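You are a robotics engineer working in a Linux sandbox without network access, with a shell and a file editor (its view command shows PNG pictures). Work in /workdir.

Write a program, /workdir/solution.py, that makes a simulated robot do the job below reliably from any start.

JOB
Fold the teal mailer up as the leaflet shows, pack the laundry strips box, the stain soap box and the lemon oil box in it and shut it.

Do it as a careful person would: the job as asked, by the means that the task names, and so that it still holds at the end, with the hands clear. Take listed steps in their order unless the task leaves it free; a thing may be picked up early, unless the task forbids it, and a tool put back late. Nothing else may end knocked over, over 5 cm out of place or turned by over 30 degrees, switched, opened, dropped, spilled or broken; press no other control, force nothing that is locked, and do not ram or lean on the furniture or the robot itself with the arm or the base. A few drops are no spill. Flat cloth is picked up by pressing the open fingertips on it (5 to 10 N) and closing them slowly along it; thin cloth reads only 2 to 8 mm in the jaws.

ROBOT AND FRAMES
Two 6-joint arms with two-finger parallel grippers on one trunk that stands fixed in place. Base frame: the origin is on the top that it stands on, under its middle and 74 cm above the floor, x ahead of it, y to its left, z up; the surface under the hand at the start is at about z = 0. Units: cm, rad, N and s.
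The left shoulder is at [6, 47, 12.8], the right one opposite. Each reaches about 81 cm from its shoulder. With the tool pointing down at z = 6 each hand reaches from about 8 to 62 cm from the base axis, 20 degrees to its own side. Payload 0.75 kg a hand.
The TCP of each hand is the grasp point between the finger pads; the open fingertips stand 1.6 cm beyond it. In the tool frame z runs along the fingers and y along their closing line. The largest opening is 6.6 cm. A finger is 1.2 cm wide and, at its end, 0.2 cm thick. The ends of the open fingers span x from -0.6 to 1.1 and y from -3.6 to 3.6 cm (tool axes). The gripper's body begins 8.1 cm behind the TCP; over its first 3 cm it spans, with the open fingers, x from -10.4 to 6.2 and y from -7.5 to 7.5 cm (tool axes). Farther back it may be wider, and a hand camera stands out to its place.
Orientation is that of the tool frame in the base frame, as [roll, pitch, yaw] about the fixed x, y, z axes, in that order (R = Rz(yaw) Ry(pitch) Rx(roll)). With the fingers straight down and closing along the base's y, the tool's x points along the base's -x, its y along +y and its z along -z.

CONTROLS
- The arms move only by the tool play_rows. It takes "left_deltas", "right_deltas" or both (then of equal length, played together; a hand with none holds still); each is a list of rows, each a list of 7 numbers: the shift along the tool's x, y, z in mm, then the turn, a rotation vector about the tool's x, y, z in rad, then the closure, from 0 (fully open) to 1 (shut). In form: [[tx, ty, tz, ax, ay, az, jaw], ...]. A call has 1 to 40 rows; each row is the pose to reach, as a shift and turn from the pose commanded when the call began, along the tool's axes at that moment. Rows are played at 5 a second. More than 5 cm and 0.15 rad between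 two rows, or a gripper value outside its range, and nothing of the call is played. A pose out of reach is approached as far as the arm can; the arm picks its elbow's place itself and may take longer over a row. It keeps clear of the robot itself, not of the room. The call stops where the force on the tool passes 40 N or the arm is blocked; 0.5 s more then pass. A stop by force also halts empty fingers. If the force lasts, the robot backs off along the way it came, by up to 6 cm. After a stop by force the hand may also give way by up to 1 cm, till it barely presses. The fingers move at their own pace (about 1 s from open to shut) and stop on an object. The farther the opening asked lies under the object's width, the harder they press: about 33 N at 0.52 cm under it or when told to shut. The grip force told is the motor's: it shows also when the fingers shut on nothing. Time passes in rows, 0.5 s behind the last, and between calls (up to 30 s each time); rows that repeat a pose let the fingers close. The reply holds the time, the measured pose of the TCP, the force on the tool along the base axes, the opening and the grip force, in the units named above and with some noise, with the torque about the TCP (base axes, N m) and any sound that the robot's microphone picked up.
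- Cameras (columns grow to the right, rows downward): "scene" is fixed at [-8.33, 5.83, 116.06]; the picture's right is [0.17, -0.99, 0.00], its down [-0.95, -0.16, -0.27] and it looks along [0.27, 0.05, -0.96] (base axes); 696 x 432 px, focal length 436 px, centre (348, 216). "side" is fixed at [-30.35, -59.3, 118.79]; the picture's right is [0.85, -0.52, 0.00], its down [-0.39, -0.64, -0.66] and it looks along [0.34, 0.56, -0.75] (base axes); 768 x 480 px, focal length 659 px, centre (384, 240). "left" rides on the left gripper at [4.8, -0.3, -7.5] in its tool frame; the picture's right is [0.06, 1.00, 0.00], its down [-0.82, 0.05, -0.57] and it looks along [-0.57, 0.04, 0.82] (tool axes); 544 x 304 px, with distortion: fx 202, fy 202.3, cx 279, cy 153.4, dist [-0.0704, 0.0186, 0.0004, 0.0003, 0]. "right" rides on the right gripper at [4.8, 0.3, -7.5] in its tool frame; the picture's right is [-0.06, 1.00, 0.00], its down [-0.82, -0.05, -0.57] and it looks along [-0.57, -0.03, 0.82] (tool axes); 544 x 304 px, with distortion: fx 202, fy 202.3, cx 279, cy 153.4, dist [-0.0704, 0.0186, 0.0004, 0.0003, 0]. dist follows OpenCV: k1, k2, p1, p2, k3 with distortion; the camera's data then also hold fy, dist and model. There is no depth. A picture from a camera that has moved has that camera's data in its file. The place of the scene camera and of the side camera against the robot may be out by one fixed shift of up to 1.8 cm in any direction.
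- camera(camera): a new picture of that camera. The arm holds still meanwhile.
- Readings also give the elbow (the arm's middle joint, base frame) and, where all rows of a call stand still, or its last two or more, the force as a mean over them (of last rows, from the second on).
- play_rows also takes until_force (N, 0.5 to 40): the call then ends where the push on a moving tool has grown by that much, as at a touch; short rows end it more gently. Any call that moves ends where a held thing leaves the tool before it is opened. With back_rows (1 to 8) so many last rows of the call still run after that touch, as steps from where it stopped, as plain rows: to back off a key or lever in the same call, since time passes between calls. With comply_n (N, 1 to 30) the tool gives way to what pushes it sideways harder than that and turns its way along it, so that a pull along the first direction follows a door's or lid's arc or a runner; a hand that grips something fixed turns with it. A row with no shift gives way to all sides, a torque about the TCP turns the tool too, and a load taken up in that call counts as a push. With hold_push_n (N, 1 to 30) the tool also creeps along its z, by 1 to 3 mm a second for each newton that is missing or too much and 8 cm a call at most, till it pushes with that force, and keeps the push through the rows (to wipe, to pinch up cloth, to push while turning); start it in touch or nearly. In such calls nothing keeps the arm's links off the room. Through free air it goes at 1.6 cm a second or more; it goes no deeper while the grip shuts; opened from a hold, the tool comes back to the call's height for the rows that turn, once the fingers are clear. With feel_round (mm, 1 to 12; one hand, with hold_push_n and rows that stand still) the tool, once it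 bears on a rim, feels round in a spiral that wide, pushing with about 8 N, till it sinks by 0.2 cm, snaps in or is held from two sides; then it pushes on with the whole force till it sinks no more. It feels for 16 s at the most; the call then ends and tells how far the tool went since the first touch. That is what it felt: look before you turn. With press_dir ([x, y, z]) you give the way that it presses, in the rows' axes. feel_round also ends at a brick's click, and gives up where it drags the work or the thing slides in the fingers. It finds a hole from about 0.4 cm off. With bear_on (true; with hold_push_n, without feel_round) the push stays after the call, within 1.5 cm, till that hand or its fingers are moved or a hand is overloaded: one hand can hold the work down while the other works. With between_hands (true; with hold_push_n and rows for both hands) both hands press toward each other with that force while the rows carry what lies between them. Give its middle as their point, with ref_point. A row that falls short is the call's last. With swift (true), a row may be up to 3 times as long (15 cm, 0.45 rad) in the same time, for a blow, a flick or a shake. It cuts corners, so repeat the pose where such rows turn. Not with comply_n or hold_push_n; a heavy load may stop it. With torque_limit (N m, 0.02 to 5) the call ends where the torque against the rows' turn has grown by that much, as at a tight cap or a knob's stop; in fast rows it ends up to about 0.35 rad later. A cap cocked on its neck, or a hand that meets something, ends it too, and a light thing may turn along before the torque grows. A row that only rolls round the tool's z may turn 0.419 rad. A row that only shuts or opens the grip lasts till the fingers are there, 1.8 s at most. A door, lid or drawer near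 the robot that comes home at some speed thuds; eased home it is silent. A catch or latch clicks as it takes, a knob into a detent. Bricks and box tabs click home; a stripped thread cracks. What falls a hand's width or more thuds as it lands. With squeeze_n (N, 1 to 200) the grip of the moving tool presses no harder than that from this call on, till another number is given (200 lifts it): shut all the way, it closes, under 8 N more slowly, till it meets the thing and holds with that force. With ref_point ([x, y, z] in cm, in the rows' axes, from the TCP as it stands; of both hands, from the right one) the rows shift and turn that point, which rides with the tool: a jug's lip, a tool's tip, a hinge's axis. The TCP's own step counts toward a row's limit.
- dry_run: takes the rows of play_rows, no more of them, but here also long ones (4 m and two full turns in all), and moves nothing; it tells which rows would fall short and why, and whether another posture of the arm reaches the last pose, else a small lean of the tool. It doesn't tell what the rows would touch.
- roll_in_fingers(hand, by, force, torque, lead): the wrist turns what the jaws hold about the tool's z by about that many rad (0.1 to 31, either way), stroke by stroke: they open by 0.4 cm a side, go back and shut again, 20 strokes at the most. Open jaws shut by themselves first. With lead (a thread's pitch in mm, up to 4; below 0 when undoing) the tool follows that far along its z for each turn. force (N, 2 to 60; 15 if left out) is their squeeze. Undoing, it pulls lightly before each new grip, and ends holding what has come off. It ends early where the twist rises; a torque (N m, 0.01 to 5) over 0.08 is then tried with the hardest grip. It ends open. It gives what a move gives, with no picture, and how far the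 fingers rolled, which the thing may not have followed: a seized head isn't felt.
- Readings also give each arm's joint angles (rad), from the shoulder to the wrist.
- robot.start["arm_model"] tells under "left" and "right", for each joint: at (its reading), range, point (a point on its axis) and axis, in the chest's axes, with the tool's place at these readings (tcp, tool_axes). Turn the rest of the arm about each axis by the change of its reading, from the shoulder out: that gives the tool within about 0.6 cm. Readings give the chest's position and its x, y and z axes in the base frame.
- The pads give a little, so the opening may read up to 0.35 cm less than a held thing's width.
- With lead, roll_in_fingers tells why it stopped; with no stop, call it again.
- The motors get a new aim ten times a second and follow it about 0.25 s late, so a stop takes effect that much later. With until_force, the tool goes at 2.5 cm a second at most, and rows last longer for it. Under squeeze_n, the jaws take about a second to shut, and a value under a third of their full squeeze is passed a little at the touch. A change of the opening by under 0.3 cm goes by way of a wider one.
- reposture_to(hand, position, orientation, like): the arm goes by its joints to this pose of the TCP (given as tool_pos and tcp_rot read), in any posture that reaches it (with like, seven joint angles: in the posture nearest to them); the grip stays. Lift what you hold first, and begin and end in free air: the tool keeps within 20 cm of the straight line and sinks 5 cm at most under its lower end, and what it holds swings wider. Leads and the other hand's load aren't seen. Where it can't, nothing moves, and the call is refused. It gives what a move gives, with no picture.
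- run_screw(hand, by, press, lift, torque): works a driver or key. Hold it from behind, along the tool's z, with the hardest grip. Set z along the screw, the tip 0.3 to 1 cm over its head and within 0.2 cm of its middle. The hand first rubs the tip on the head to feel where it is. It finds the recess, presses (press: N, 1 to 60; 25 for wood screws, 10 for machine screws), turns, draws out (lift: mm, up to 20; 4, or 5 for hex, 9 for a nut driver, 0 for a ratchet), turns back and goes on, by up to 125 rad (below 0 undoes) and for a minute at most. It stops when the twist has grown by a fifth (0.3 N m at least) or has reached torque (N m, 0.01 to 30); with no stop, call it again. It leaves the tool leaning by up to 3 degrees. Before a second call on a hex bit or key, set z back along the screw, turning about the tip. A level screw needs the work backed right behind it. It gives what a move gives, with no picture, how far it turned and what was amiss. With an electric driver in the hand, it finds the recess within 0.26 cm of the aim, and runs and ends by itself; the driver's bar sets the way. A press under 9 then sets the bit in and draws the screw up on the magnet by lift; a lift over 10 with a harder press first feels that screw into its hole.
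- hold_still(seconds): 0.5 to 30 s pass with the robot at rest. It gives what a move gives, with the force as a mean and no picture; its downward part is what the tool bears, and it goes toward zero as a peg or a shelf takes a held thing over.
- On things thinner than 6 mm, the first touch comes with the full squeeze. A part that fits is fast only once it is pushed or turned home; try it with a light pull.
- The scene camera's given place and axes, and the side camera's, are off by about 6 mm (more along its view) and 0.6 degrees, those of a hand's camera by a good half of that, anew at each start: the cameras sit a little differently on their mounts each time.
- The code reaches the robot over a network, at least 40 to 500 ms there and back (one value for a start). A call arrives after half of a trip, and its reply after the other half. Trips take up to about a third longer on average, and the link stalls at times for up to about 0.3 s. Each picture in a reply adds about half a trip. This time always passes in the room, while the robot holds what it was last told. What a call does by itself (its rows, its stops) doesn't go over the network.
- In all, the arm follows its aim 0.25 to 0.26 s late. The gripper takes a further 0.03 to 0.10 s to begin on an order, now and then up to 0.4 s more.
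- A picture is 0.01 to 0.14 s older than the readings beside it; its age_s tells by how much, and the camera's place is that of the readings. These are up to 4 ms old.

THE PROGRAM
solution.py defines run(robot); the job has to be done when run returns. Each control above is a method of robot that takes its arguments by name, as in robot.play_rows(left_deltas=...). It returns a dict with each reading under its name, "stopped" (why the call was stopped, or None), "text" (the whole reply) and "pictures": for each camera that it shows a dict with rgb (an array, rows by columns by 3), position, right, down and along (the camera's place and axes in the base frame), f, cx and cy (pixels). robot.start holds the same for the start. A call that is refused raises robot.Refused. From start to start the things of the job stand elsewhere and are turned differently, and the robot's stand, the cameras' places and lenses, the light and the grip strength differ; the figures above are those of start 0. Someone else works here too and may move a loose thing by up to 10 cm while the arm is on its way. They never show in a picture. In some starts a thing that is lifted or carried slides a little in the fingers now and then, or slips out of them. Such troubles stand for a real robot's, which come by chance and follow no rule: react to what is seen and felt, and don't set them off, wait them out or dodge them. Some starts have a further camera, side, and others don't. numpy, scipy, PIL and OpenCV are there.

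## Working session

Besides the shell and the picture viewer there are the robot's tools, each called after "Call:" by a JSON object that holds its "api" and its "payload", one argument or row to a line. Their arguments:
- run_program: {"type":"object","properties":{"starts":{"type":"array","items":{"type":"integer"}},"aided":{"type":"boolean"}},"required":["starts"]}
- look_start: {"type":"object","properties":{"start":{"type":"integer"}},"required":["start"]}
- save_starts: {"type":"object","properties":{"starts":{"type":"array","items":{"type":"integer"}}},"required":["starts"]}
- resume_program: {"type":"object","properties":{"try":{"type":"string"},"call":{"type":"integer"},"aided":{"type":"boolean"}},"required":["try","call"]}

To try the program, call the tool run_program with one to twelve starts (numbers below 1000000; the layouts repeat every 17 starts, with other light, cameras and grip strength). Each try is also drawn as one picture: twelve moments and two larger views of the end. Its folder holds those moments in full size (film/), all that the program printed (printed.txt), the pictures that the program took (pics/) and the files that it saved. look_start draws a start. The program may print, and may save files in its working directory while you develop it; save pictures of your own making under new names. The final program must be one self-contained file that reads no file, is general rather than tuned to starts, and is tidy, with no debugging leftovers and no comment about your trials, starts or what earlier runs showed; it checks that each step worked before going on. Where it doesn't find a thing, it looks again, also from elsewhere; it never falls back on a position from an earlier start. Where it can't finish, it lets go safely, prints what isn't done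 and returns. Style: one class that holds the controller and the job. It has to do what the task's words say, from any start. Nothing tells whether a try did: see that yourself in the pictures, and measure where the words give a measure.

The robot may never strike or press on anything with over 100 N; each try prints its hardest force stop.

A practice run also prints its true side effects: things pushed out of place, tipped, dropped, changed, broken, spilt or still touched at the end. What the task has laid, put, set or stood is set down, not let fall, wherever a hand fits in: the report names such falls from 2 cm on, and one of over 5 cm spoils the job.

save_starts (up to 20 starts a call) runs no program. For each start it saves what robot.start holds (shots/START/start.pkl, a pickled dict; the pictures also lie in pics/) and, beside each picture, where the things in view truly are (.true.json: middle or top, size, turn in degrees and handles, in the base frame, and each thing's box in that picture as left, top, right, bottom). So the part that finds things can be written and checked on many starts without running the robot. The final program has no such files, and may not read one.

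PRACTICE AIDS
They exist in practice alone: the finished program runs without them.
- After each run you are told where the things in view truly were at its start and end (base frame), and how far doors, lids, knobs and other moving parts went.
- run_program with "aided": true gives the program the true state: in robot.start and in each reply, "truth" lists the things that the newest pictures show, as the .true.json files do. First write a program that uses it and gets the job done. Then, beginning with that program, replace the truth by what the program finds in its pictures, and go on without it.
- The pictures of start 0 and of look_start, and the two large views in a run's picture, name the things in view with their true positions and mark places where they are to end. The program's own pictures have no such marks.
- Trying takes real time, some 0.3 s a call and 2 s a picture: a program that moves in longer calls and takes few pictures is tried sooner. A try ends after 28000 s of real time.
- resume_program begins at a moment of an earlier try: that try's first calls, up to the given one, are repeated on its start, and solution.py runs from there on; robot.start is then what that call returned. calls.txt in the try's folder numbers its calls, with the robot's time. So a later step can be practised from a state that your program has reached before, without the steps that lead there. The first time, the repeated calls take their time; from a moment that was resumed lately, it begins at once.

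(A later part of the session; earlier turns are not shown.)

```bash
cd /workdir; cat src/e_fold.py
```

```text
    # -------------------------------------------------------------------------------- the folding

    def pursue(self, step, done, *unsure, tries=5):
        """Repeats a step until the pictures show that it has taken."""
        for attempt in range(tries):
            try:
                step(attempt)
                self.let_go()
                self.look(*unsure)
            except self.snags as snag:
                print(f'Starting the step afresh: {snag}')
                self.let_go()
                self.look_again(*unsure)
            if done():
                return
        raise RuntimeError(f'it did not take in {tries} tries')

    def survey(self):
        """Finds the blank, learns the robot's errors and the free room, and pulls the blank into the open."""
        view = self.find_blank()
        self.scene_eye = view['stand'][0]
        self.ahead = 1 if sin(self.place[2]) < 0 else -1
        self.note_bare_table([view])
        self.map_room(trusted=False)
        self.calibrate(3, (2.5, 1.8, 1.2, .7, .5))
        self.map_room()
        self.hand_at = dict(zip(SIDES, ('right', 'left')[::self.ahead]))
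        self.pursue(lambda _: self.arrange(self.prising), lambda: self.plan(*self.prising(), .8)[0] is None)
        self.calibrate(4, (1.5, 1, .7, .5))
        for name in BOXES:
            self.spot(name, [view for view, _ in self.survey_views[-3:] if view['camera'] == 'scene'], True)
        self.map_room()
        self.look()

    def prising(self, lean=2.5):
        """Ways to pinch the flat front wall between its edge and its face and to tip it up.

        The hand leans so that its outer finger reaches down to the table, beside the edge.
        """
        card, ways = self.card(), []
        tree = cKDTree(card)
        for side, u, flip in product(SIDES, (3, -3), SIDES):
            down = section(vec(u, -HALF_V, 0), V, flip)(vec(WIDE / 2 - FRONT_WALL - .3, 2 * MID), 90 - lean, WIDE)
            arc = [swung(down, PANELS['front'][1], U, -angle) for angle in range(0, 56, 11)]
            ways.append(self.way(side, [[moved(down, 9 * UP)], [down], arc], tree))
        return ways, [], card

    def span_front(self, hand, grip):
        """Pinches the flat front wall with the inner finger close to the crease, where it hinders least.

        Gives the pose of the pinch and a point on the crease.
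        """
        for left in range(4, -1, -1):
            self.work(hand, [moved(grip, .7 * UP)], step=2)
            grip = moved(grip, self.bear_down(hand, [grip], 14))
            self.jaws(hand, 5, squeeze=15)
            pinched = self.reading[hand + '_gripper_force'] > 7
            edge = self.unplaced(forward(hand, self.joints(hand))[0])[1] - self.width(hand) / 2 - .08
            if pinched and self.width(hand) > (6.15 if left > 1 else 5.7):
                return moved(grip, opening=5.), vec(0, edge + FRONT_WALL, MID)
            self.work(hand, [moved(grip, .6 * UP, opening=5.)])
            self.jaws(hand, WIDE)
            grip = moved(grip, V * (edge + WIDE / 2 - .15 - grip[0][1] if pinched else -.3))
        raise InterruptedError('the front wall was not pinched')

    def prise_front(self):
        """The flat blank offers no grip until its front wall stands off the table."""
        def step(attempt):
            (hand, (_, (down,), _), *_), = self.set_up(lambda: self.prising((2.5, 2.1, 2.9)[attempt % 3]))
            grip, hinge = self.span_front(hand, down)
            arc = [swung(grip, hinge, U, -angle) for angle in (1, 2, 3, 4.5, *range(6, 56, 3))]
            self.work(hand, arc, push=14)
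            self.work(hand, [moved(pose, .1 * UP) for pose in arc[:11:-1]])
            self.angle['front'] = 20.
            self.jaws(hand, WIDE)

        self.pursue(step, lambda: self.angle['front'] > 12, self.between('front', 0, 50), tries=10)

    def swinging(self):
        """Ways to swing the base up over the held lid by its front wall, which creases the back wall."""
        hinge, swings = PANELS['back'][1], np.linspace(0, 130, 24)
        bends = np.interp(swings, (0, 60, 95, 130), (max(self.angle['front'], 46), 20, -10, -30))
        flat = self.card({'back': 0})
        clouds = [flat]
        for swing, bend in zip(swings[::2], bends[::2]):
            moving = self.card({'front': bend}, ['back', 'lid', 'tuck', *product(('wing', 'back ear'), SIDES)])
            clouds.append(hinge + (moving - hinge) @ turn(U, swing))
        shape, tree, ways = np.concatenate(clouds), cKDTree(flat), []
        for side, u, flip, slant in product(SIDES, (2.5, -2.5, 5, -5), SIDES, (0, 15, 30, -15, -30)):
            at = partial(section(vec(u, -HALF_V, 0), V, flip), slant=side * slant)
            stages, entry = self.scoop(at, self.angle['front'])
            ways.append(self.way(side, stages + [
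                [swung(at(on_wall(bend, 4.1), bend), hinge, U, -swing) for swing, bend in zip(swings, bends)],
                [at(on_wall(angle, 4.1), angle) for angle in np.linspace(entry, 128, 18)]], tree,
                abs(slant) / 300 + abs(u) / 25))
        return ways, self.presses([(side, 5 * side, v) for side in SIDES for v in (19, 23)], shape), shape

    def raise_back(self):
        def step(_):
            ajar = self.angle['back'] > 8            # pressing the lid down would then tip the base up
            (hand, (_, scoop, swing, fold), *_), hold = self.set_up(self.swinging, 0 if ajar else 12)
            self.work(hand, scoop)
            self.pinch(hand)
            if ajar:
                self.take_hold(hold, 12)
            self.work(hand, swing + swing[:11:-1])
            self.withdraw(hold.hand, 16)
            self.angle['back'], self.known['lid'] = 50., 2.
            self.work(hand, swing[12::-1] + fold + fold[:4:-1])
            self.angle['front'] = 63.

        self.pursue(step, lambda: self.angle['back'] > 35, self.between('back', 0, 75), self.between('front', 0, 90))

    def flattening(self, top):
        """Ways to push the front wall far inward with shut fingers, while the other hand holds the base."""
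        first, card, ways = self.angle['front'] - 22, self.card(), []
        tree = cKDTree(self.card(without=['front', *product(['front ear'], SIDES)]))
        for side, flip, slant in product(SIDES, SIDES, (20, 10)):
            pose = section(vec(side * 2.2, -HALF_V, 0), V, flip)
            arc = [pose(on_wall(angle, np.interp(angle, (90, 125), (4.8, 5.6)), .3), np.clip(angle - 30, 48, 85),
                        slant=side * slant) for angle in np.r_[np.linspace(first, 132, 14), np.linspace(135, top, 18)]]
            ways.append(self.way(side, [[moved(arc[0], (0, -3, 7))], [moved(arc[0], -2 * V)], arc], tree,
                                 (20 - slant) / 200))
        shape = np.concatenate([card] + [self.card({'front': angle}) for angle in (90, 120, 150)])
        return ways, self.presses([(side, 7 * side, 2.8) for side in SIDES], shape), card

    def raise_front(self):
        """Card springs back, so the wall is folded far over until it rests upright."""
        def step(attempt):
            (hand, (_, near, arc), *_), _ = self.set_up(lambda: self.flattening(174 + 3 * attempt), 16)
            self.work(hand, near + arc)
            self.work(hand, arc[:13:-3] + arc[13:3:-1] + [moved(arc[4], (0, -2, 2))])
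            self.angle['front'] = 85.

        self.pursue(step, lambda: self.angle['front'] > 83, self.between('front', 40, 105),
                    *(self.between(('front ear', side), -55, 15) for side in SIDES), tries=4)

    def sweeping(self, end, side, top):
        """Ways to sweep a corner ear round its crease with shut fingers."""
        sign, wall = (1, self.angle['back']) if end == 'back' else (-1, min(self.angle['front'], 78))
        up, inward = vec(0, sign * cos(wall), sin(wall)), vec(0, -sign * sin(wall), cos(wall))
        centre = vec(side * EAR_HINGE, sign * HALF_V, MID) + 3.2 * up
        card, ways = cKDTree(self.card(without=[(end + ' ear', side)])), []
        for flip in SIDES:
            arc = []
            for angle in np.linspace(-25 if end == 'back' else -65, top, 23):
                if end == 'back':
                    fingers = -slope(90 - side * (90 + np.interp(angle, (45, top), (-5, 65))),
                                     np.interp(angle, (10, 65, top), (38, 60, 52)))
                    camera = -UP
                else:
                    fingers = vec(-.2 * side, np.interp(angle, (60, top), (.35, 0)), -1)
                    camera = vec(.3 * side, 1, 0)
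                arc.append((centre + 4.2 * (side * cos(angle) * U + sin(angle) * inward),
                            tool(fingers, flip * camera), 0.))
            away = [*arc[:-9:-1], moved(arc[-8], 3 * side * U), moved(arc[-8], (6 * side, 0, 3))]
            ways.append(self.way(side, [[moved(arc[0], 3 * UP, back=7)], [moved(arc[0], back=4)] + arc + away],
                                 card, (flip < 0) / 10))
        if -side in self.latched:
            return ways, self.wall_holds([-side]), self.card()
        return ways, self.front_holds([-side], 7, self.angle['front'], 92 if sign > 0 else wall), self.card()

    def fold_ear(self, end, side):
        ear = end + ' ear', side

        def step(attempt):
            work, hold = self.set_up(lambda: self.sweeping(end, side, 170 + 3 * attempt))
            self.work(work.hand, work.stages[1], step=1.2)
            self.work(hold.hand, hold.stages[-1][-1:])
            self.angle[ear] = 83.

        self.pursue(step, lambda: self.angle[ear] > 68, self.between(ear, -55, 110), tries=4)

    def rolling(self, side):
        """Ways to raise a side wall and to roll its inner wall over the ears, down to the slots.

        A wall that is still straight is raised from below; one that has a roof is straddled.
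        """
        pose = section(vec(side * HALF_U, -1.3, 0), -side * U, side)
        walls = list(product(('outer', 'top', 'inner'), [side]))
        raised, bent = self.angle[walls[0]], self.angle[walls[1]] + self.angle[walls[2]]

        def lifting(outer):
            rolled = np.interp(outer, (15, 40), (0, 10))
            steep = max(outer + rolled, 64)
            point = (on_inner_wall(outer, rolled / 2, rolled, INNER_WALL) + .25 * outside(steep)
                     - np.interp(outer, (15, 45, 88), (2.6, 2.8, 4.2)) * along(steep))
            return pose(point, 40, np.interp(outer, (45, 88), (0, 5.5)), -1)

        def straddling(outer, rolled):
            point = .17 * outside(outer + rolled) + on_inner_wall(
                outer, np.interp(rolled, (12, 110, 150, 165, 180), (6, 104, 100, 85, 65)), rolled,
                np.interp(rolled, (30, 100, 125, 150), (2.5, 3.8, 3.8, 5.7)))
            across = point - np.minimum(on_wall(outer, 5.75, .2), (np.inf, point[1]))
            elevation = max(40, atan2(*across))
            return pose(point, elevation, max(length(across), 5.5 * (rolled <= 50)), -1,
                        -side * np.interp(elevation, (40, 65), (0, 25)))

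        if bent < 55:
            rise = [lifting(outer) for outer in np.linspace(max(24, raised - 8), 88, 16)]
            stages, bent = [[moved(rise[0], (4 * side, 0, 5))], [moved(rise[0], 3.5 * side * U), rise[0]]], 12
        else:
            rise = [straddling(outer, bent) for outer in np.linspace(raised, 90, 10)]
            wide = moved(rise[0], opening=WIDE)
            stages = [[moved(wide, back=8)], [wide]]
        stages += [rise, [straddling(90, rolled) for rolled in np.linspace(bent, 180, int(31 - bent / 6))]]
        holds = self.wall_holds([-side]) if -side in self.latched else self.ear_holds(-side)
        return ([self.way(side, stages, cKDTree(self.card({'back': 91}, walls)))], holds,
                np.r_[self.card(), self.card({'back': 91})])

    def fold_side(self, side):
        """Tilts the mailer to get a finger under the side, rolls it in and drags its tabs home."""
        walls = list(product(('outer', 'top', 'inner'), [side]))
        finished = {(name, side): angle for name, angle in FINISHED.items()}

        def step(attempt):
            for end in ('back', 'front') if self.angle[walls[0]] < 20 else ():
                if self.angle[end + ' ear', side] < 62:
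                    self.fold_ear(end, side)
            (hand, (_, under, rise, roll), *_), hold = self.set_up(lambda: self.rolling(side), 6)
            self.angle['back'] = max(self.angle['back'], 80)
            self.glance()
            held = self.pose(hold.hand)
            pivot, axis = placed(vec(-side * 10.4, 0, 0)[None], self.place)[0], turn(UP, self.place[2]) @ V
            tilts = [swung(held, pivot, axis, -side * tilt) for tilt in range(0, 13, 2)]
            if self.angle[walls[0]] < 25:
                self.follow(hold.hand, tilts, 6)
                self.work(hand, under)
                self.follow(hold.hand, tilts[::-1], 6)
            else:
                self.work(hand, under)
            self.clicked = False
            self.work(hand, rise)
            if hold.stages[3]:
                self.work(hold.hand, hold.stages[3], push=6)
            self.work(hand, roll)
            for squeeze in (8, 11, 14):
                if not self.clicked:
                    self.work(hand, [moved(roll[-1], (.5 + squeeze / 20) * UP, opening=1.3)], step=.4)
                    self.jaws(hand, 0, squeeze=squeeze)
                    self.work(hand, [moved(roll[-1], -.3 * UP, opening=0.)], push=1.4 * squeeze, step=.2)
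            self.work(hand, [moved(roll[-1], opening=1.4)])
            self.jaws(hand, 3)
            self.angle.update(finished)

        loose = [dict(zip(walls, angles)) for angles in product(range(0, 91, 6), (5, 36, 50, 80), (0, 20, 45, 66))]
        self.pursue(step, lambda: self.clicked and self.angle[walls[0]] > 80, [dict(zip(walls, FINISHED.values()))] + loose,
                    self.between('back', 40, 96), tries=4)
        self.latched.append(side)
        self.known.update(finished)
        self.angle.update(finished)

    def on_lid(self, angle, pose, pushed=0.):
        """A pose on the lid of the flat blank, carried along to where the lid is at this angle.

        The back wall has some play, which is taken up as far as the lid is `pushed` forward (0 to 1).
        """
        angles = {**self.angle, 'lid': angle, 'back': pushed * 91 + (1 - pushed) * self.angle['back']}
        rotation, shift = (part[NAMES.index('lid')] for part in panel_frames(angles))
        return rotation @ pose[0] + shift, rotation @ pose[1], pose[2]

    def twisting(self, top):
        """Ways to pinch the tuck flap from the side and to twist it over its crease."""
        card, ways, hinge = cKDTree(self.card(without=['tuck'])), [], PANELS['tuck'][1]
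        for side, flip in product(SIDES, SIDES):
            flat = hinge + (5.8 * side, 3.3, 0), tool(vec(-side * cos(40), -sin(40), 0), flip * V), 0.
            grip, *arc = (self.on_lid(self.angle['lid'], swung(flat, hinge, U, angle))
                          for angle in np.linspace(self.angle['tuck'], top, 19))
            ways.append(self.pinches(side, grip, card, arc, (flip < 0) / 10))
        return ways, self.wall_holds(SIDES, [{'tuck': angle} for angle in np.linspace(0, top, 10)]), self.card()

    def crease_tuck(self):
        def step(attempt):
            work, _ = self.set_up(lambda: self.twisting(136 + 4 * attempt))
            _, near, arc, _ = work.stages
            self.work(work.hand, near, step=2)
            self.pinch(work.hand)
            self.work(work.hand, arc, push=4)
            self.work(work.hand, arc[:9:-1])
            self.angle['tuck'] = 68.

        self.pursue(step, lambda: self.angle['tuck'] > 58, self.between('tuck', -10, 95), self.between('back', 82, 93),
                    tries=4)

    def clamping(self, side):
        """Ways to fold a wing flat against the lid, with one finger behind the lid."""
        pose, arc = section(vec(side * WING_HINGE, LID_HINGE + 6, 0), -side * U, side), []
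        for angle in np.linspace(-20, 180, 26):
            point = on_wall(angle, np.interp(angle, (0, 45, 90, 150), (3.4, 4.4, 4.6, 4.2)), .17)
            elevation = np.interp(angle, (10, 80), (-40, 0))
            opening = max(np.interp(angle, (20, 90, 110), (0, 5.6, 0)), (point[1] + .02) / cos(elevation))
            arc.append(self.on_lid(self.angle['lid'] + np.interp(angle, (0, 25, 70, 120), (0, 6, 5, 0)),
                                   pose(point, elevation, opening, -1, 20 * side), np.clip(angle / 15, 0, 1)))
        card = self.card(without=[('wing', side)])
        way = self.way(side, [[moved(arc[0], back=7)], arc], cKDTree(card))
        return [way], self.wall_holds([-side]), self.card()

    def crease_wing(self, side):
        def step(_):
            work, _ = self.set_up(lambda: self.clamping(side), 10)
            self.work(work.hand, work.stages[1])
            self.jaws(work.hand, 0)
            self.jaws(work.hand, WIDE)
            self.angle['wing', side] = 95.

        self.pursue(step, lambda: self.angle['wing', side] > 82, self.between(('wing', side), -10, 115),
                    self.between('back', 82, 93), self.between('tuck', 35, 85), tries=4)

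    def closing(self, top=122):
        """Ways to straddle the edge between lid and tuck flap, to bend the flap in and to bring the lid down.

        The fingers bear far from the edge, so that the flap's spring doesn't push the mailer away.
        """
        lid, tuck, card, ways = self.angle['lid'], self.angle['tuck'], self.card(), []
        tree = cKDTree(self.card(without=['lid', 'tuck', *product(['wing'], SIDES)]))
        for side, flip, slant in product(SIDES, SIDES, (20, 8)):
            pose = section(vec(0, TUCK_HINGE, 0), -V, flip)

            def at(lid, tuck, share=0):
                """The hand tips over on the lid until, at a share of 1, it is off the flap."""
                on_lid = vec(np.interp(tuck, (50, 90, 120), (2, 3.9, 6.3)), -.02)
                across = on_lid - on_wall(tuck, 4.3, .17)
                return self.on_lid(lid, pose(on_lid, (1 - share) * atan2(*-across) - share * 88,
                                             min(WIDE, length(across) + 3 * share), 1, -side * slant))

            wide, bent = moved(at(lid, tuck), opening=WIDE), np.interp(lid, (0, 55), (10, 52))
            ways.append(self.way(side, [
                [moved(wide, back=8)],
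                [wide] + [at(*angles) for angles in np.linspace((lid, tuck), (bent, top), 10)],
                [at(angle, top) for angle in np.linspace(bent, 68, 14)],
                [at(68 + 9 * share, top, share) for share in np.linspace(0, 1, 8)]
                + [at(angle, top, 1) for angle in np.linspace(77, 92, 6)]], tree,
                (20 - slant) / 100 + (flip != side) / 10))
        return ways, [], card

    def shut_lid(self):
        def step(_):
            (hand, (_, bend, lower, press), *_), = self.set_up(self.closing)
            self.known.pop('lid', None)
            self.work(hand, bend + lower + press)
            self.work(hand, press[-1:], push=12)
            self.follow(hand, [moved(self.pose(hand), 5 * UP)])
            self.angle.update({'lid': 90., 'tuck': 90.})

        ajar = [{'lid': lid, 'tuck': tuck} for lid, tuck in product(range(0, 70, 4), range(20, 80, 8))]
        tucked = [{'lid': lid, 'tuck': np.interp(lid, (68, 80, 92), (103, 97, 88))} for lid in range(68, 93, 2)]
        self.pursue(step, lambda: self.angle['lid'] > 86, ajar + tucked, tries=4)
```

```bash
cd /workdir; cat src/c_eyes.py
```

```text
    # ------------------------------------------------------------------------------------ pictures

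    def shoot(self, camera):
        """A new picture, with the layers that the searches read."""
        picture = self.robot.camera(camera=camera)['pictures'][camera]
        red, green, blue = cv2.split(cv2.GaussianBlur(picture['rgb'].astype(np.float32), (0, 0), .6))
        cyan = (green + blue) / 2 - red
        teal = (cyan - 1.5 * np.maximum(blue - green - 6, 0)) / (green + 12)
        hue = np.log(np.dstack([red + 4, blue + 4]) / (green[..., None] + 4))
        warm = (abs(hue - (.06, -.22)).max(-1) < .13) & (green > 50)
        light = np.median(green[warm]) if warm.any() else 140
        not_robot = (green > .6 * light) | ((teal < -.08) & (green > 35))
        view = {'camera': camera, 'picture': picture, 'teal': teal, 'cyan': cyan, 'hue': hue, 'warm': warm,
                'light': green / light, 'open': not_robot.astype(np.float32),
                'evidence': np.where(teal > .22, .6, -1. * not_robot),
                'read': self.joints(camera) - self.offsets(camera) if camera in HANDS else None}
        view['stand'] = self.camera_stand(view, self.errors)
        return view

    @staticmethod
    def camera_stand(view, errors):
        """True position and axes of a view's camera, given the robot's errors."""
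        picture, camera = view['picture'], view['camera']
        eye, axes = vec(*picture['position']), np.column_stack([picture[k] for k in ('right', 'down', 'along')])
        error = errors[ERRORS_OF[camera]]
        twist = turn(unit(error[-3:]), length(error[-3:]))
        if camera == 'scene':
            return eye + error[:3], twist @ axes
        (read_tip, tip), (read, rotation), _, _ = forward(camera, view['read'] + np.outer((0, 1), error[:6]))
        return tip + rotation @ ((eye - read_tip) @ read + error[6:9]), rotation @ twist @ read.T @ axes

    @staticmethod
    def pixels(view, points, stand=None):
        """Column and row at which points of the base frame show; far off the picture if they don't."""
        picture, (eye, axes) = view['picture'], stand or view['stand']
        x, y, depth = np.moveaxis((points - eye) @ axes, -1, 0)
        x, y = x / np.maximum(depth, .1), y / np.maximum(depth, .1)
        k1, k2, p1, p2, _ = picture.get('dist', np.zeros(5))
        square = np.minimum(x * x + y * y, 4)
        scale = 1 + k1 * square + k2 * square ** 2
        column = picture['f'] * (x * scale + 2 * p1 * x * y + p2 * (square + 2 * x * x))
        row = picture.get('fy', picture['f']) * (y * scale + 2 * p2 * x * y + p1 * (square + 2 * y * y))
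        pixels = np.stack([column + picture['cx'] - .5, row + picture['cy'] - .5], -1)
        return np.where(((depth > 1) & (square < 4))[..., None], pixels, -999.)

    @staticmethod
    def sample(layer, pixels, order=1):
        """Values of a picture's layer; 0 off the picture."""
        return ndimage.map_coordinates(layer, [pixels[..., 1], pixels[..., 0]], order=order, output=float)

    # ------------------------------------------------------------------ finding the mailer in them

    def locate(self, views, span, span_yaw, unsure=()):
        """Coarse search round the present place; tells which share of the model then lies on teal."""
        loose = []
        for name in HINGES:
            if name in unsure or PANELS[name][0] in loose:
                loose.append(name)
        points = self.random.permutation(self.card(without=loose))

        def evidence(places, count):
            return np.concatenate([self.sample(view['evidence'], self.pixels(view, placed(points[:count], places)), 0)
                                   for view in views], -1)

        shifts = np.arange(-span, span + 1, 2)
        places = self.place + vec(*product(shifts, shifts, np.arange(-span_yaw, span_yaw + 1, 6)))
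        for count, keep, step in ((80, 150, 1), (200, 12, .5), (400, 3, .25), (400, 1, 0)):
            scores = np.concatenate([evidence(part, count).mean(-1)
                                     for part in np.array_split(places, len(places) // 4000 + 1)])
            scores -= .02 * np.tanh(length((places - self.place) * (1, 1, .3)) / 3)
            best = places[np.argsort(-scores)[:keep]]
            places = (best[:, None] + step * vec(*product((-1, 0, 1), (-1, 0, 1), (-3, 0, 3)))).reshape(-1, 3)
        self.place = best[0]
        seen = evidence(self.place, 400)
        return (seen > 0).sum() / max((seen != 0).sum(), 120)

    def expected_edges(self, view, frames):
        """Edges of the model that this view should show.

        They are steps from teal to the background, or lines: brown cut edges with teal behind them.
        Gives their points on the flat blank, panels, which are lines, pixels and outward directions.
        """
        eye = self.unplaced(view['stand'][0])
        points, rotations = folded(frames, EDGE, EDGE_PANEL), frames[0][EDGE_PANEL]
        outward, sight = apply(rotations, EDGE_NORMAL), unit(points - eye)
        facing, tangent = dot(sight, rotations[..., 2]), np.cross(outward, rotations[..., 2])
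        across = unit(np.cross(tangent, sight))
        across *= np.where(dot(across, outward) < 0, -1, 1)[:, None]
        probes = np.r_[points - .5 * outward, points + .55 * across, points + across]
        inner, *beyond = card_distance(frames, eye, probes).reshape(3, -1)
        visible = inner > length(points - .5 * outward - eye) - .2
        step = visible & np.isinf(beyond).all(0) & (abs(facing) > .2)
        line = (visible & EDGE_IS_CUT & (dot(sight, outward) < -.4) & np.isfinite(beyond).all(0)
                & (np.min(beyond, 0) > length(points - eye) + 1))
        chosen = step | line
        flat = (EDGE - np.outer(step * np.sign(facing) * MID, UP))[chosen]
        points = folded(frames, flat, EDGE_PANEL[chosen])
        pixel, onward, aside = self.pixels(view, placed(
            points + .05 * np.stack([0 * points, tangent[chosen], across[chosen]]), self.place))
        normal = unit((onward - pixel)[:, ::-1] * (1, -1))
        normal *= np.sign(dot(normal, aside - pixel))[:, None]
        return flat, EDGE_PANEL[chosen], line[chosen], pixel, normal

    def support(self, views, probes, angles):
        """How well the views bear out a mailer with these hinge angles: its edges, and teal behind the probes."""
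        frames, total = panel_frames({**self.angle, **angles}), 0
        for view in views:
            covered = np.isfinite(card_distance(frames, self.unplaced(view['stand'][0]), self.unplaced(probes)))
            total += .15 * self.sample(view['evidence'], self.pixels(view, probes[covered]), 0).sum()
            _, _, line, pixel, normal = self.expected_edges(view, frames)
            profile = pixel + vec(-2.5, -1, 0, 1, 2.5)[:, None, None] * normal
            teal, clear = self.sample(view['teal'], profile), self.sample(view['open'], profile)
            dip = 2 * (np.minimum(teal[0], teal[4]) - teal[1:4].min(0))
            drop = (teal[0] - teal[4]) * clear[4]
            on_card = teal[0] > .22
            hidden = np.where(on_card, (teal[4] < .22) & (clear[4] < .5), clear[0] < .5)
            total += np.where(on_card, np.clip(np.where(line, dip, drop), 0, .35) - .08, -.3)[~hidden].sum()
        return total

    def match_edges(self, view, frames, reach):
        """The expected edges that are found within `reach` cm, with where they truly are."""
        flat, panels, line, pixel, normal = self.expected_edges(view, frames)
        scale = view['picture']['f'] / length(placed(folded(frames, flat, panels), self.place) - view['stand'][0])
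        limit = np.clip(reach * scale, 2, 30)[:, None]
        offsets = np.arange(-3, 2 * limit.max(initial=2) + 3.6, .5) - np.ceil(limit.max(initial=2))
        profile = pixel[:, None] + offsets[:, None] * normal[:, None]
        teal, cyan, clear = (np.lib.stride_tricks.sliding_window_view(self.sample(view[layer], profile), 13, 1)
                             for layer in ('teal', 'cyan', 'open'))
        middle = offsets[6:-6]
        drop = (teal[..., 5] - teal[..., 7]) * (teal[..., 12] < .12) * (clear[..., 12] > .9)
        dip = (np.minimum(teal[..., 0], teal[..., 12]) - teal[..., 6]) * (teal[..., 12] > .28)
        strength = np.where(line[:, None], dip - .03, drop) * (teal[..., 0] > .28) * (abs(middle) <= limit)
        rows, best = np.arange(len(flat)), np.argmax(strength * (1 - .4 * abs(middle) / limit), 1)
        teal, cyan = teal[rows, best], cyan[rows, best]
        share = np.clip((cyan - cyan[:, 12:]) / np.maximum(cyan[:, :1] - cyan[:, 12:], 1), 0, 1)
        depth = np.maximum(np.minimum(teal[:, :1], teal[:, 12:]) - teal, 1e-6)
        fine = np.where(line, depth @ np.linspace(-3, 3, 13) / depth.sum(1), .5 * share[:, 1:12].sum(1) - 2.75)
        found = strength[rows, best] > .04
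        matches = (flat, panels, pixel + (middle[best] + fine)[:, None] * normal,
                   normal / np.hypot(.6, .1 * scale)[:, None])
        return [part[found] for part in matches]

    def fit(self, views, reaches=(1.2, .7, .5), learn=False, loose=True):
        """Fits the model's edges to the views: its place and hinges, or its place and the robot's errors."""
        self.angle.update(self.known)
        state = prior = np.r_[self.place, self.errors if learn else list(self.angle.values())]
        firmness = np.diag(np.r_[.05, .05, .005, np.full(len(state) - 3, 5. ** -2 if loose else 1e4)])
        if learn:
            firmness[3:, 3:] = self.certainty
        for hinge in () if learn else self.known:
            firmness[(3 + HINGES.index(hinge),) * 2] = 1e4

        def misfit(values):
            frames = panel_frames(self.angle if learn else dict(zip(HINGES, values[3:])))
            return np.concatenate([
                dot(self.pixels(view, placed(folded(frames, flat, panels), values[:3]),
                                self.camera_stand(view, values[3:]) if learn else None) - pixel, normal)
                for view, (flat, panels, pixel, normal) in zip(views, matches)])

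        for reach in reaches:
            matches = [self.match_edges(view, panel_frames(self.angle), reach) for view in views]
            start, base = state, misfit(state)
            slopes = np.column_stack([(misfit(state + nudge) - base) / .01 for nudge in .01 * np.eye(len(state))])
            slopes[abs(slopes).max(1) > 500] = 0
            for _ in range(8):
                residual = base + slopes @ (state - start)
                weighted = slopes.T / 6 / (1 + (residual / max(1, 1.5 * reach)) ** 2)
                information = weighted @ slopes + firmness
                state = state - np.linalg.solve(information, weighted @ residual + firmness @ (state - prior))
            self.place = state[:3]
            if learn:
                self.errors = state[3:]
                for view in views:
                    view['stand'] = self.camera_stand(view, self.errors)
            else:
                self.angle = dict(zip(HINGES, state[3:]))
        if learn:
            self.certainty = np.linalg.inv(np.linalg.inv(information)[3:, 3:])
        return len(residual), np.median(abs(residual)) if len(residual) else np.inf

    def track(self, views, unsure=()):
        """Updates the model. `unsure` holds lists of options for the hinges that may have moved."""
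        names, place, angle = {name for options in unsure for name in options[0]}, self.place, self.angle
        starts = []
        for span, span_yaw in ((4, 12), (16, 66)):
            self.place = place
            if (self.locate(views, span, span_yaw, names) > .6
                    and all(length((self.place - start) * (1, 1, .25)) > 2.5 for start in starts)):
                starts.append(self.place)
        if not starts:
            self.place = place
            raise InterruptedError('the mailer is not to be seen')
        cards = [self.card()] + [self.card(angles) for options in unsure for angles in options[::5]]
        probes = self.random.choice(np.concatenate(placed(np.concatenate(cards), np.array(starts))), 1000)
        probes += self.random.normal(0, 2.5, probes.shape)
        results = []
        for self.place in starts:
            self.angle = dict(angle)
            for _ in range(2 if unsure else 0):
                for options in unsure:
                    self.angle.update(max(options, key=partial(self.support, views, probes)))
                self.fit(views, (1.2, .7))
            self.fit(views)
            results.append((self.support(views, probes, {}), self.place, self.angle))
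        _, self.place, self.angle = max(results, key=lambda result: result[0])

    @staticmethod
    def between(hinge, low, high):
        """Options for one hinge, in steps that move its far edge by a few pixels."""
        return [{hinge: angle} for angle in np.arange(low, high, 1.5 if hinge in ('back', 'lid') else 3.5)]

    def viewpoints(self, hand, target, distances=(34, 41), elevations=(40, 50, 62), rolls=(0, -45, 45), coming=()):
        """Reachable, safe postures from which the hand's camera sees the target, and their settings."""
        settings = vec(*product(range(0, 360, 15), elevations, distances, rolls))
        toward = np.array([slope(azimuth, elevation) for azimuth, elevation, _, _ in settings])
        rotations = np.array([tool(-out, -UP) @ turn(UP, roll) @ tool(SIGHT, U).T
                              for out, roll in zip(toward, settings[:, 3])])
        tips = target + toward * settings[:, 2:3] - rotations @ CAMERA_AT
        joints, slack = inverse(hand, tips[:, None], rotations[:, None])
        joints, slack = joints[0, :, 0], slack[0, :, 0]
        gaps = self.clearance(hand, WIDE, coming)(joints)
        worth = np.minimum(slack / 10, gaps / 4)
        good = worth >= min(1, worth.max() - .2)
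        return joints[good], settings[good]

    def park(self, hand, coming=()):
        """Puts the hand where it hides little of the mailer and sees the inside of the wall that matters."""
        if (hand in self.watching and length((self.watching[hand] - self.place) * (1, 1, .2)) < 5
                and self.clearance(hand, WIDE, coming)(self.aim[hand]) > 2):
            return
        card = placed(self.card(), self.place)
        target = (card.mean(0) + self.place * (1, 1, 0)) / 2
        joints, settings = self.viewpoints(hand, target, coming=coming)
        azimuth, elevation, distance, roll = settings.T
        wall = 'back' if self.latched else 'front'
        eyes = self.unplaced(target + slope(azimuth, elevation).T * distance[:, None])
        facing = unit(eyes - PANELS[wall][1]) @ panel_frames(self.angle)[0][NAMES.index(wall), :, 2]
        rays = arm_spheres(hand, joints, WIDE) - self.scene_eye
        shadows = self.scene_eye - rays * self.scene_eye[2] / rays[..., 2:]
        hiding = (cKDTree(card[:, :2]).query(shadows[..., :2])[0] < ARM_RADII).mean(-1)
        cost = ((wrap(azimuth - atan2(*(SHOULDER[hand] - target)[1::-1])) / 50) ** 2 + 2 * hiding
                + 10 * np.maximum(.42 - facing, 0) + abs(elevation - 50) / 20 + distance / 20 + abs(roll) / 60)
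        self.transit(hand, joints[np.argmin(cost)], WIDE)
        self.watching[hand] = self.place

    def look(self, *unsure):
        """Parks the free hands and measures the mailer."""
        for hand in HANDS:
            if hand not in self.engaged:
                self.park(hand)
        self.track([self.shoot(camera) for camera in ('scene', *HANDS)], unsure)

    def look_again(self, *unsure):
        """Looks after a mishap, from other places too if the mailer doesn't show."""
        for attempt in range(4):
            try:
                if attempt:
                    hand = HANDS[attempt % 2]
                    self.transit(hand, self.random.choice(self.viewpoints(hand, self.place * (1, 1, 0), (45,))[0]))
                    self.track([self.shoot(camera) for camera in ('scene', *HANDS)], unsure)
                return self.look(*unsure)
            except self.snags as snag:
                print(f'Looking again: {snag}')
        raise RuntimeError('the mailer is lost from sight')

    def glance(self):
        """Measures the mailer from where the hands are; it must still be about where it was."""
        before = self.place
        self.track([self.shoot(camera) for camera in ('scene', *HANDS)])
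        if length((self.place - before) * (1, 1, .25)) > 2.5:
            raise InterruptedError('the mailer has moved')

    # ---------------------------------------------------------------- taking stock at the beginning

    def find_blank(self):
        """Finds the flat blank, from other postures of the arms too if they hide it."""
        for swing in (0, 25, -25):
            for hand in HANDS if swing else ():
                self.reposture(hand, self.aim[hand] + vec(swing * np.sign(SHOULDER[hand][1]), -8, 0, 0, 0, 0))
            view, guesses = self.shoot('scene'), []
            for yaw in range(-180, 180, 60):
                self.place = vec(10, 0, yaw)
                self.locate([view], 44, 30)
                guesses.append((self.fit([view], (1.5, .8), loose=False)[0], tuple(self.place)))
            matches, self.place = max(guesses)[0], vec(*max(guesses)[1])
            if matches > 80:
                return view
        raise RuntimeError('the mailer was not found')

    def tour(self, hand, count):
        """Views of the blank from this hand, in postures as unlike as can be, and one with the hand parked."""
        target, views = placed(vec(0, 4, 0)[None], self.place)[0], []
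        joints, _ = self.viewpoints(hand, target, (30, 38), (45, 60, 78), range(-180, 180, 45))
        chosen = [joints[np.argmin(length(joints - self.aim[hand]))]]
        while len(chosen) < count:
            chosen.append(joints[np.argmax(cdist(joints, chosen, w=(4, 2, 2, 1, 2, .3)).min(1))])
        for move in [*(partial(self.transit, hand, posture, WIDE, 4) for posture in sorted(chosen, key=lambda row: row[5])),
                     partial(self.park, hand)]:
            try:
                move()
                views.append(self.shoot(hand))
            except self.snags as snag:
                print(f'Leaving out a view: {snag}')
                self.reposture(hand, self.joints(hand))
        return views + [self.shoot('scene')]

    def calibrate(self, count, reaches):
        """Measures the errors of the arms and cameras on the flat blank, seen from many postures."""
        for _ in range(3):
            views, before = [self.shoot('scene')], (self.errors, self.certainty)
            self.locate(views, 12, 30)
            place = self.place
            for hand in HANDS:
                views += self.tour(hand, count)
            self.locate(views[-1:], 12, 30)
            if length((self.place - place) * (1, 1, .3)) < 1.5:
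                matches, misfit = self.fit(views, reaches, learn=True)
                if matches > 400 and misfit < .8:
                    self.note_bare_table(views)
                    return
            self.errors, self.certainty = before
        raise RuntimeError('the cameras could not be calibrated on the blank')

    def table_hue(self, view):
        """The table's colour in this view."""
        ground = vec(*product(6 + self.ahead * np.arange(0, 45, 1.5), np.arange(-40, 40, 1.5), [0]))
        pixels = self.pixels(view, ground)
        columns, rows = np.rint(pixels[self.sample(view['warm'], pixels, 0) > 0]).astype(int).T
        return np.median(view['hue'][rows, columns], axis=0) if len(rows) > 20 else vec(.06, -.21)

    def note_bare_table(self, views):
        """Keeps for each view where it shows nothing but the table and the flat blank."""
        for view in views:
            hue = cv2.GaussianBlur(view['hue'], (0, 0), 1.2)
            bare = (length(hue - self.table_hue(view)) < .055) & (view['light'] > .4)
            blank = self.pixels(view, placed(CARD, self.place))
            blank = np.int32(blank[blank[:, 0] > -990])
            if len(blank):
                over_blank = cv2.fillConvexPoly(np.zeros(bare.shape, np.uint8), cv2.convexHull(blank), 1) > 0
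                bare |= ndimage.binary_dilation((view['teal'] > .22) & over_blank, iterations=4)
            self.survey_views.append((view, ndimage.binary_erosion(bare, iterations=2)))

    def map_room(self, trusted=True):
        """Carves the free space out of the room along the lines of sight to the bare table.

        An untrusted map rests on one picture; what is black in it, as the arms are, counts as low.
        """
        cells, free = ROOM_POINTS, np.zeros(ROOM_CELLS, bool)
        for view, bare in self.survey_views:
            view['stand'] = self.camera_stand(view, self.errors)
            pixels = self.pixels(view, cells)
            free |= self.sample(bare, pixels, 0) > 0
            if not trusted:
                black = ndimage.binary_dilation((view['light'] < .7) & ~view['warm'], iterations=4)
                free |= (self.sample(black, pixels, 0) > 0) & (cells[..., 2] > 10)
        height = ndimage.median_filter((np.cumsum(free, 2) == 0).sum(2), 3)
        low = self.ahead * (cells[..., 0, 0] - 6) < -8                   # the floor beside the table
        for box in self.boxes.values():
            low |= length(cells[..., 0, :2] - box[:2]) < 11
        solid = np.arange(ROOM_CELLS[2]) < np.where(low, np.minimum(height, 3), height)[..., None]
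        solid |= length(cells[..., :2] + MAST_LEAN * np.maximum(cells[..., 2:] - 10, 0)) < 3.5
        for x, y, radius in FEET:
            solid |= (length(cells[..., :2] - (x, y)) < radius) & (cells[..., 2] < 7)
        self.room = CELL * (ndimage.distance_transform_edt(~solid) - ndimage.distance_transform_edt(solid)
                            + solid - .5)

    # --------------------------------------------------------------------------- finding the boxes

    def box_layer(self, view, name):
        """1 where the picture has the box's colour, -1 where it hasn't."""
        red, blue = np.moveaxis(view['hue'] - self.table_hue(view), -1, 0)
        likeness = {'laundry strips': np.minimum((blue - .33) / .06, (-red - .17) / .06),
                    'lemon oil': np.minimum((-blue - .4) / .15, (view['light'] - .45) / .1),
                    'stain soap': np.minimum.reduce([(blue - red - .1) / .04, (red + .3) / .06,
                                                     (.2 - blue) / .04, (view['light'] - .75) / .15])}
        return np.clip(likeness[name], -1, 1)

    def find_box(self, name, views, centre, span, step, floors):
        """Best match of the box's top within `span` of `centre`: (x, y, yaw, top), and its score."""
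        size, layers = BOXES[name].size, [self.box_layer(view, name) for view in views]
        band, half = max(.45, 2 * step), int(8 / step)
        grid = np.stack(np.meshgrid(*[np.arange(-int(span / step) - half, int(span / step) + half + 1) * step] * 2), -1)
        stamp = np.stack(np.meshgrid(*[np.arange(-half, half + 1) * step] * 2), -1)
        best = -np.inf, None
        for floor in floors:
            points = np.dstack([grid + centre[:2], np.full(grid.shape[:2], floor + size[2])])
            seen = np.float32(np.mean([self.sample(layer, self.pixels(view, points))
                                       for view, layer in zip(views, layers)], axis=0))
            seen[self.ahead * (points[..., 0] - 6) < -13] = -1               # the floor beside the table
            lettering = cv2.getStructuringElement(cv2.MORPH_ELLIPSE, (int(.8 / step) * 2 + 1,) * 2)
            seen = cv2.morphologyEx(seen, cv2.MORPH_CLOSE, lettering)

            def match(yaw):
                beyond = (abs(stamp @ turn(UP, yaw)[:2, :2]) - size[:2] / 2).max(-1)
                inner = np.clip(-beyond / step, 0, 1) * (.15 + np.exp(-(beyond / band) ** 2))
                outer = np.clip(beyond / step, 0, 1) * np.exp(-(beyond / band) ** 2)
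                kernel = np.float32(inner / inner.sum() - outer / outer.sum()) / 2
                _, score, _, (column, row) = cv2.minMaxLoc(cv2.matchTemplate(seen, kernel, cv2.TM_CCORR))
                return score, (*points[row + half, column + half, :2], yaw, floor + size[2])

            yaw = max(map(match, range(0, 180, 6)))[1][2]
            best = max(best, *map(match, yaw + np.arange(-4, 4.1, .5)), key=lambda option: option[0])
        return vec(*best[1]), best[0]
```

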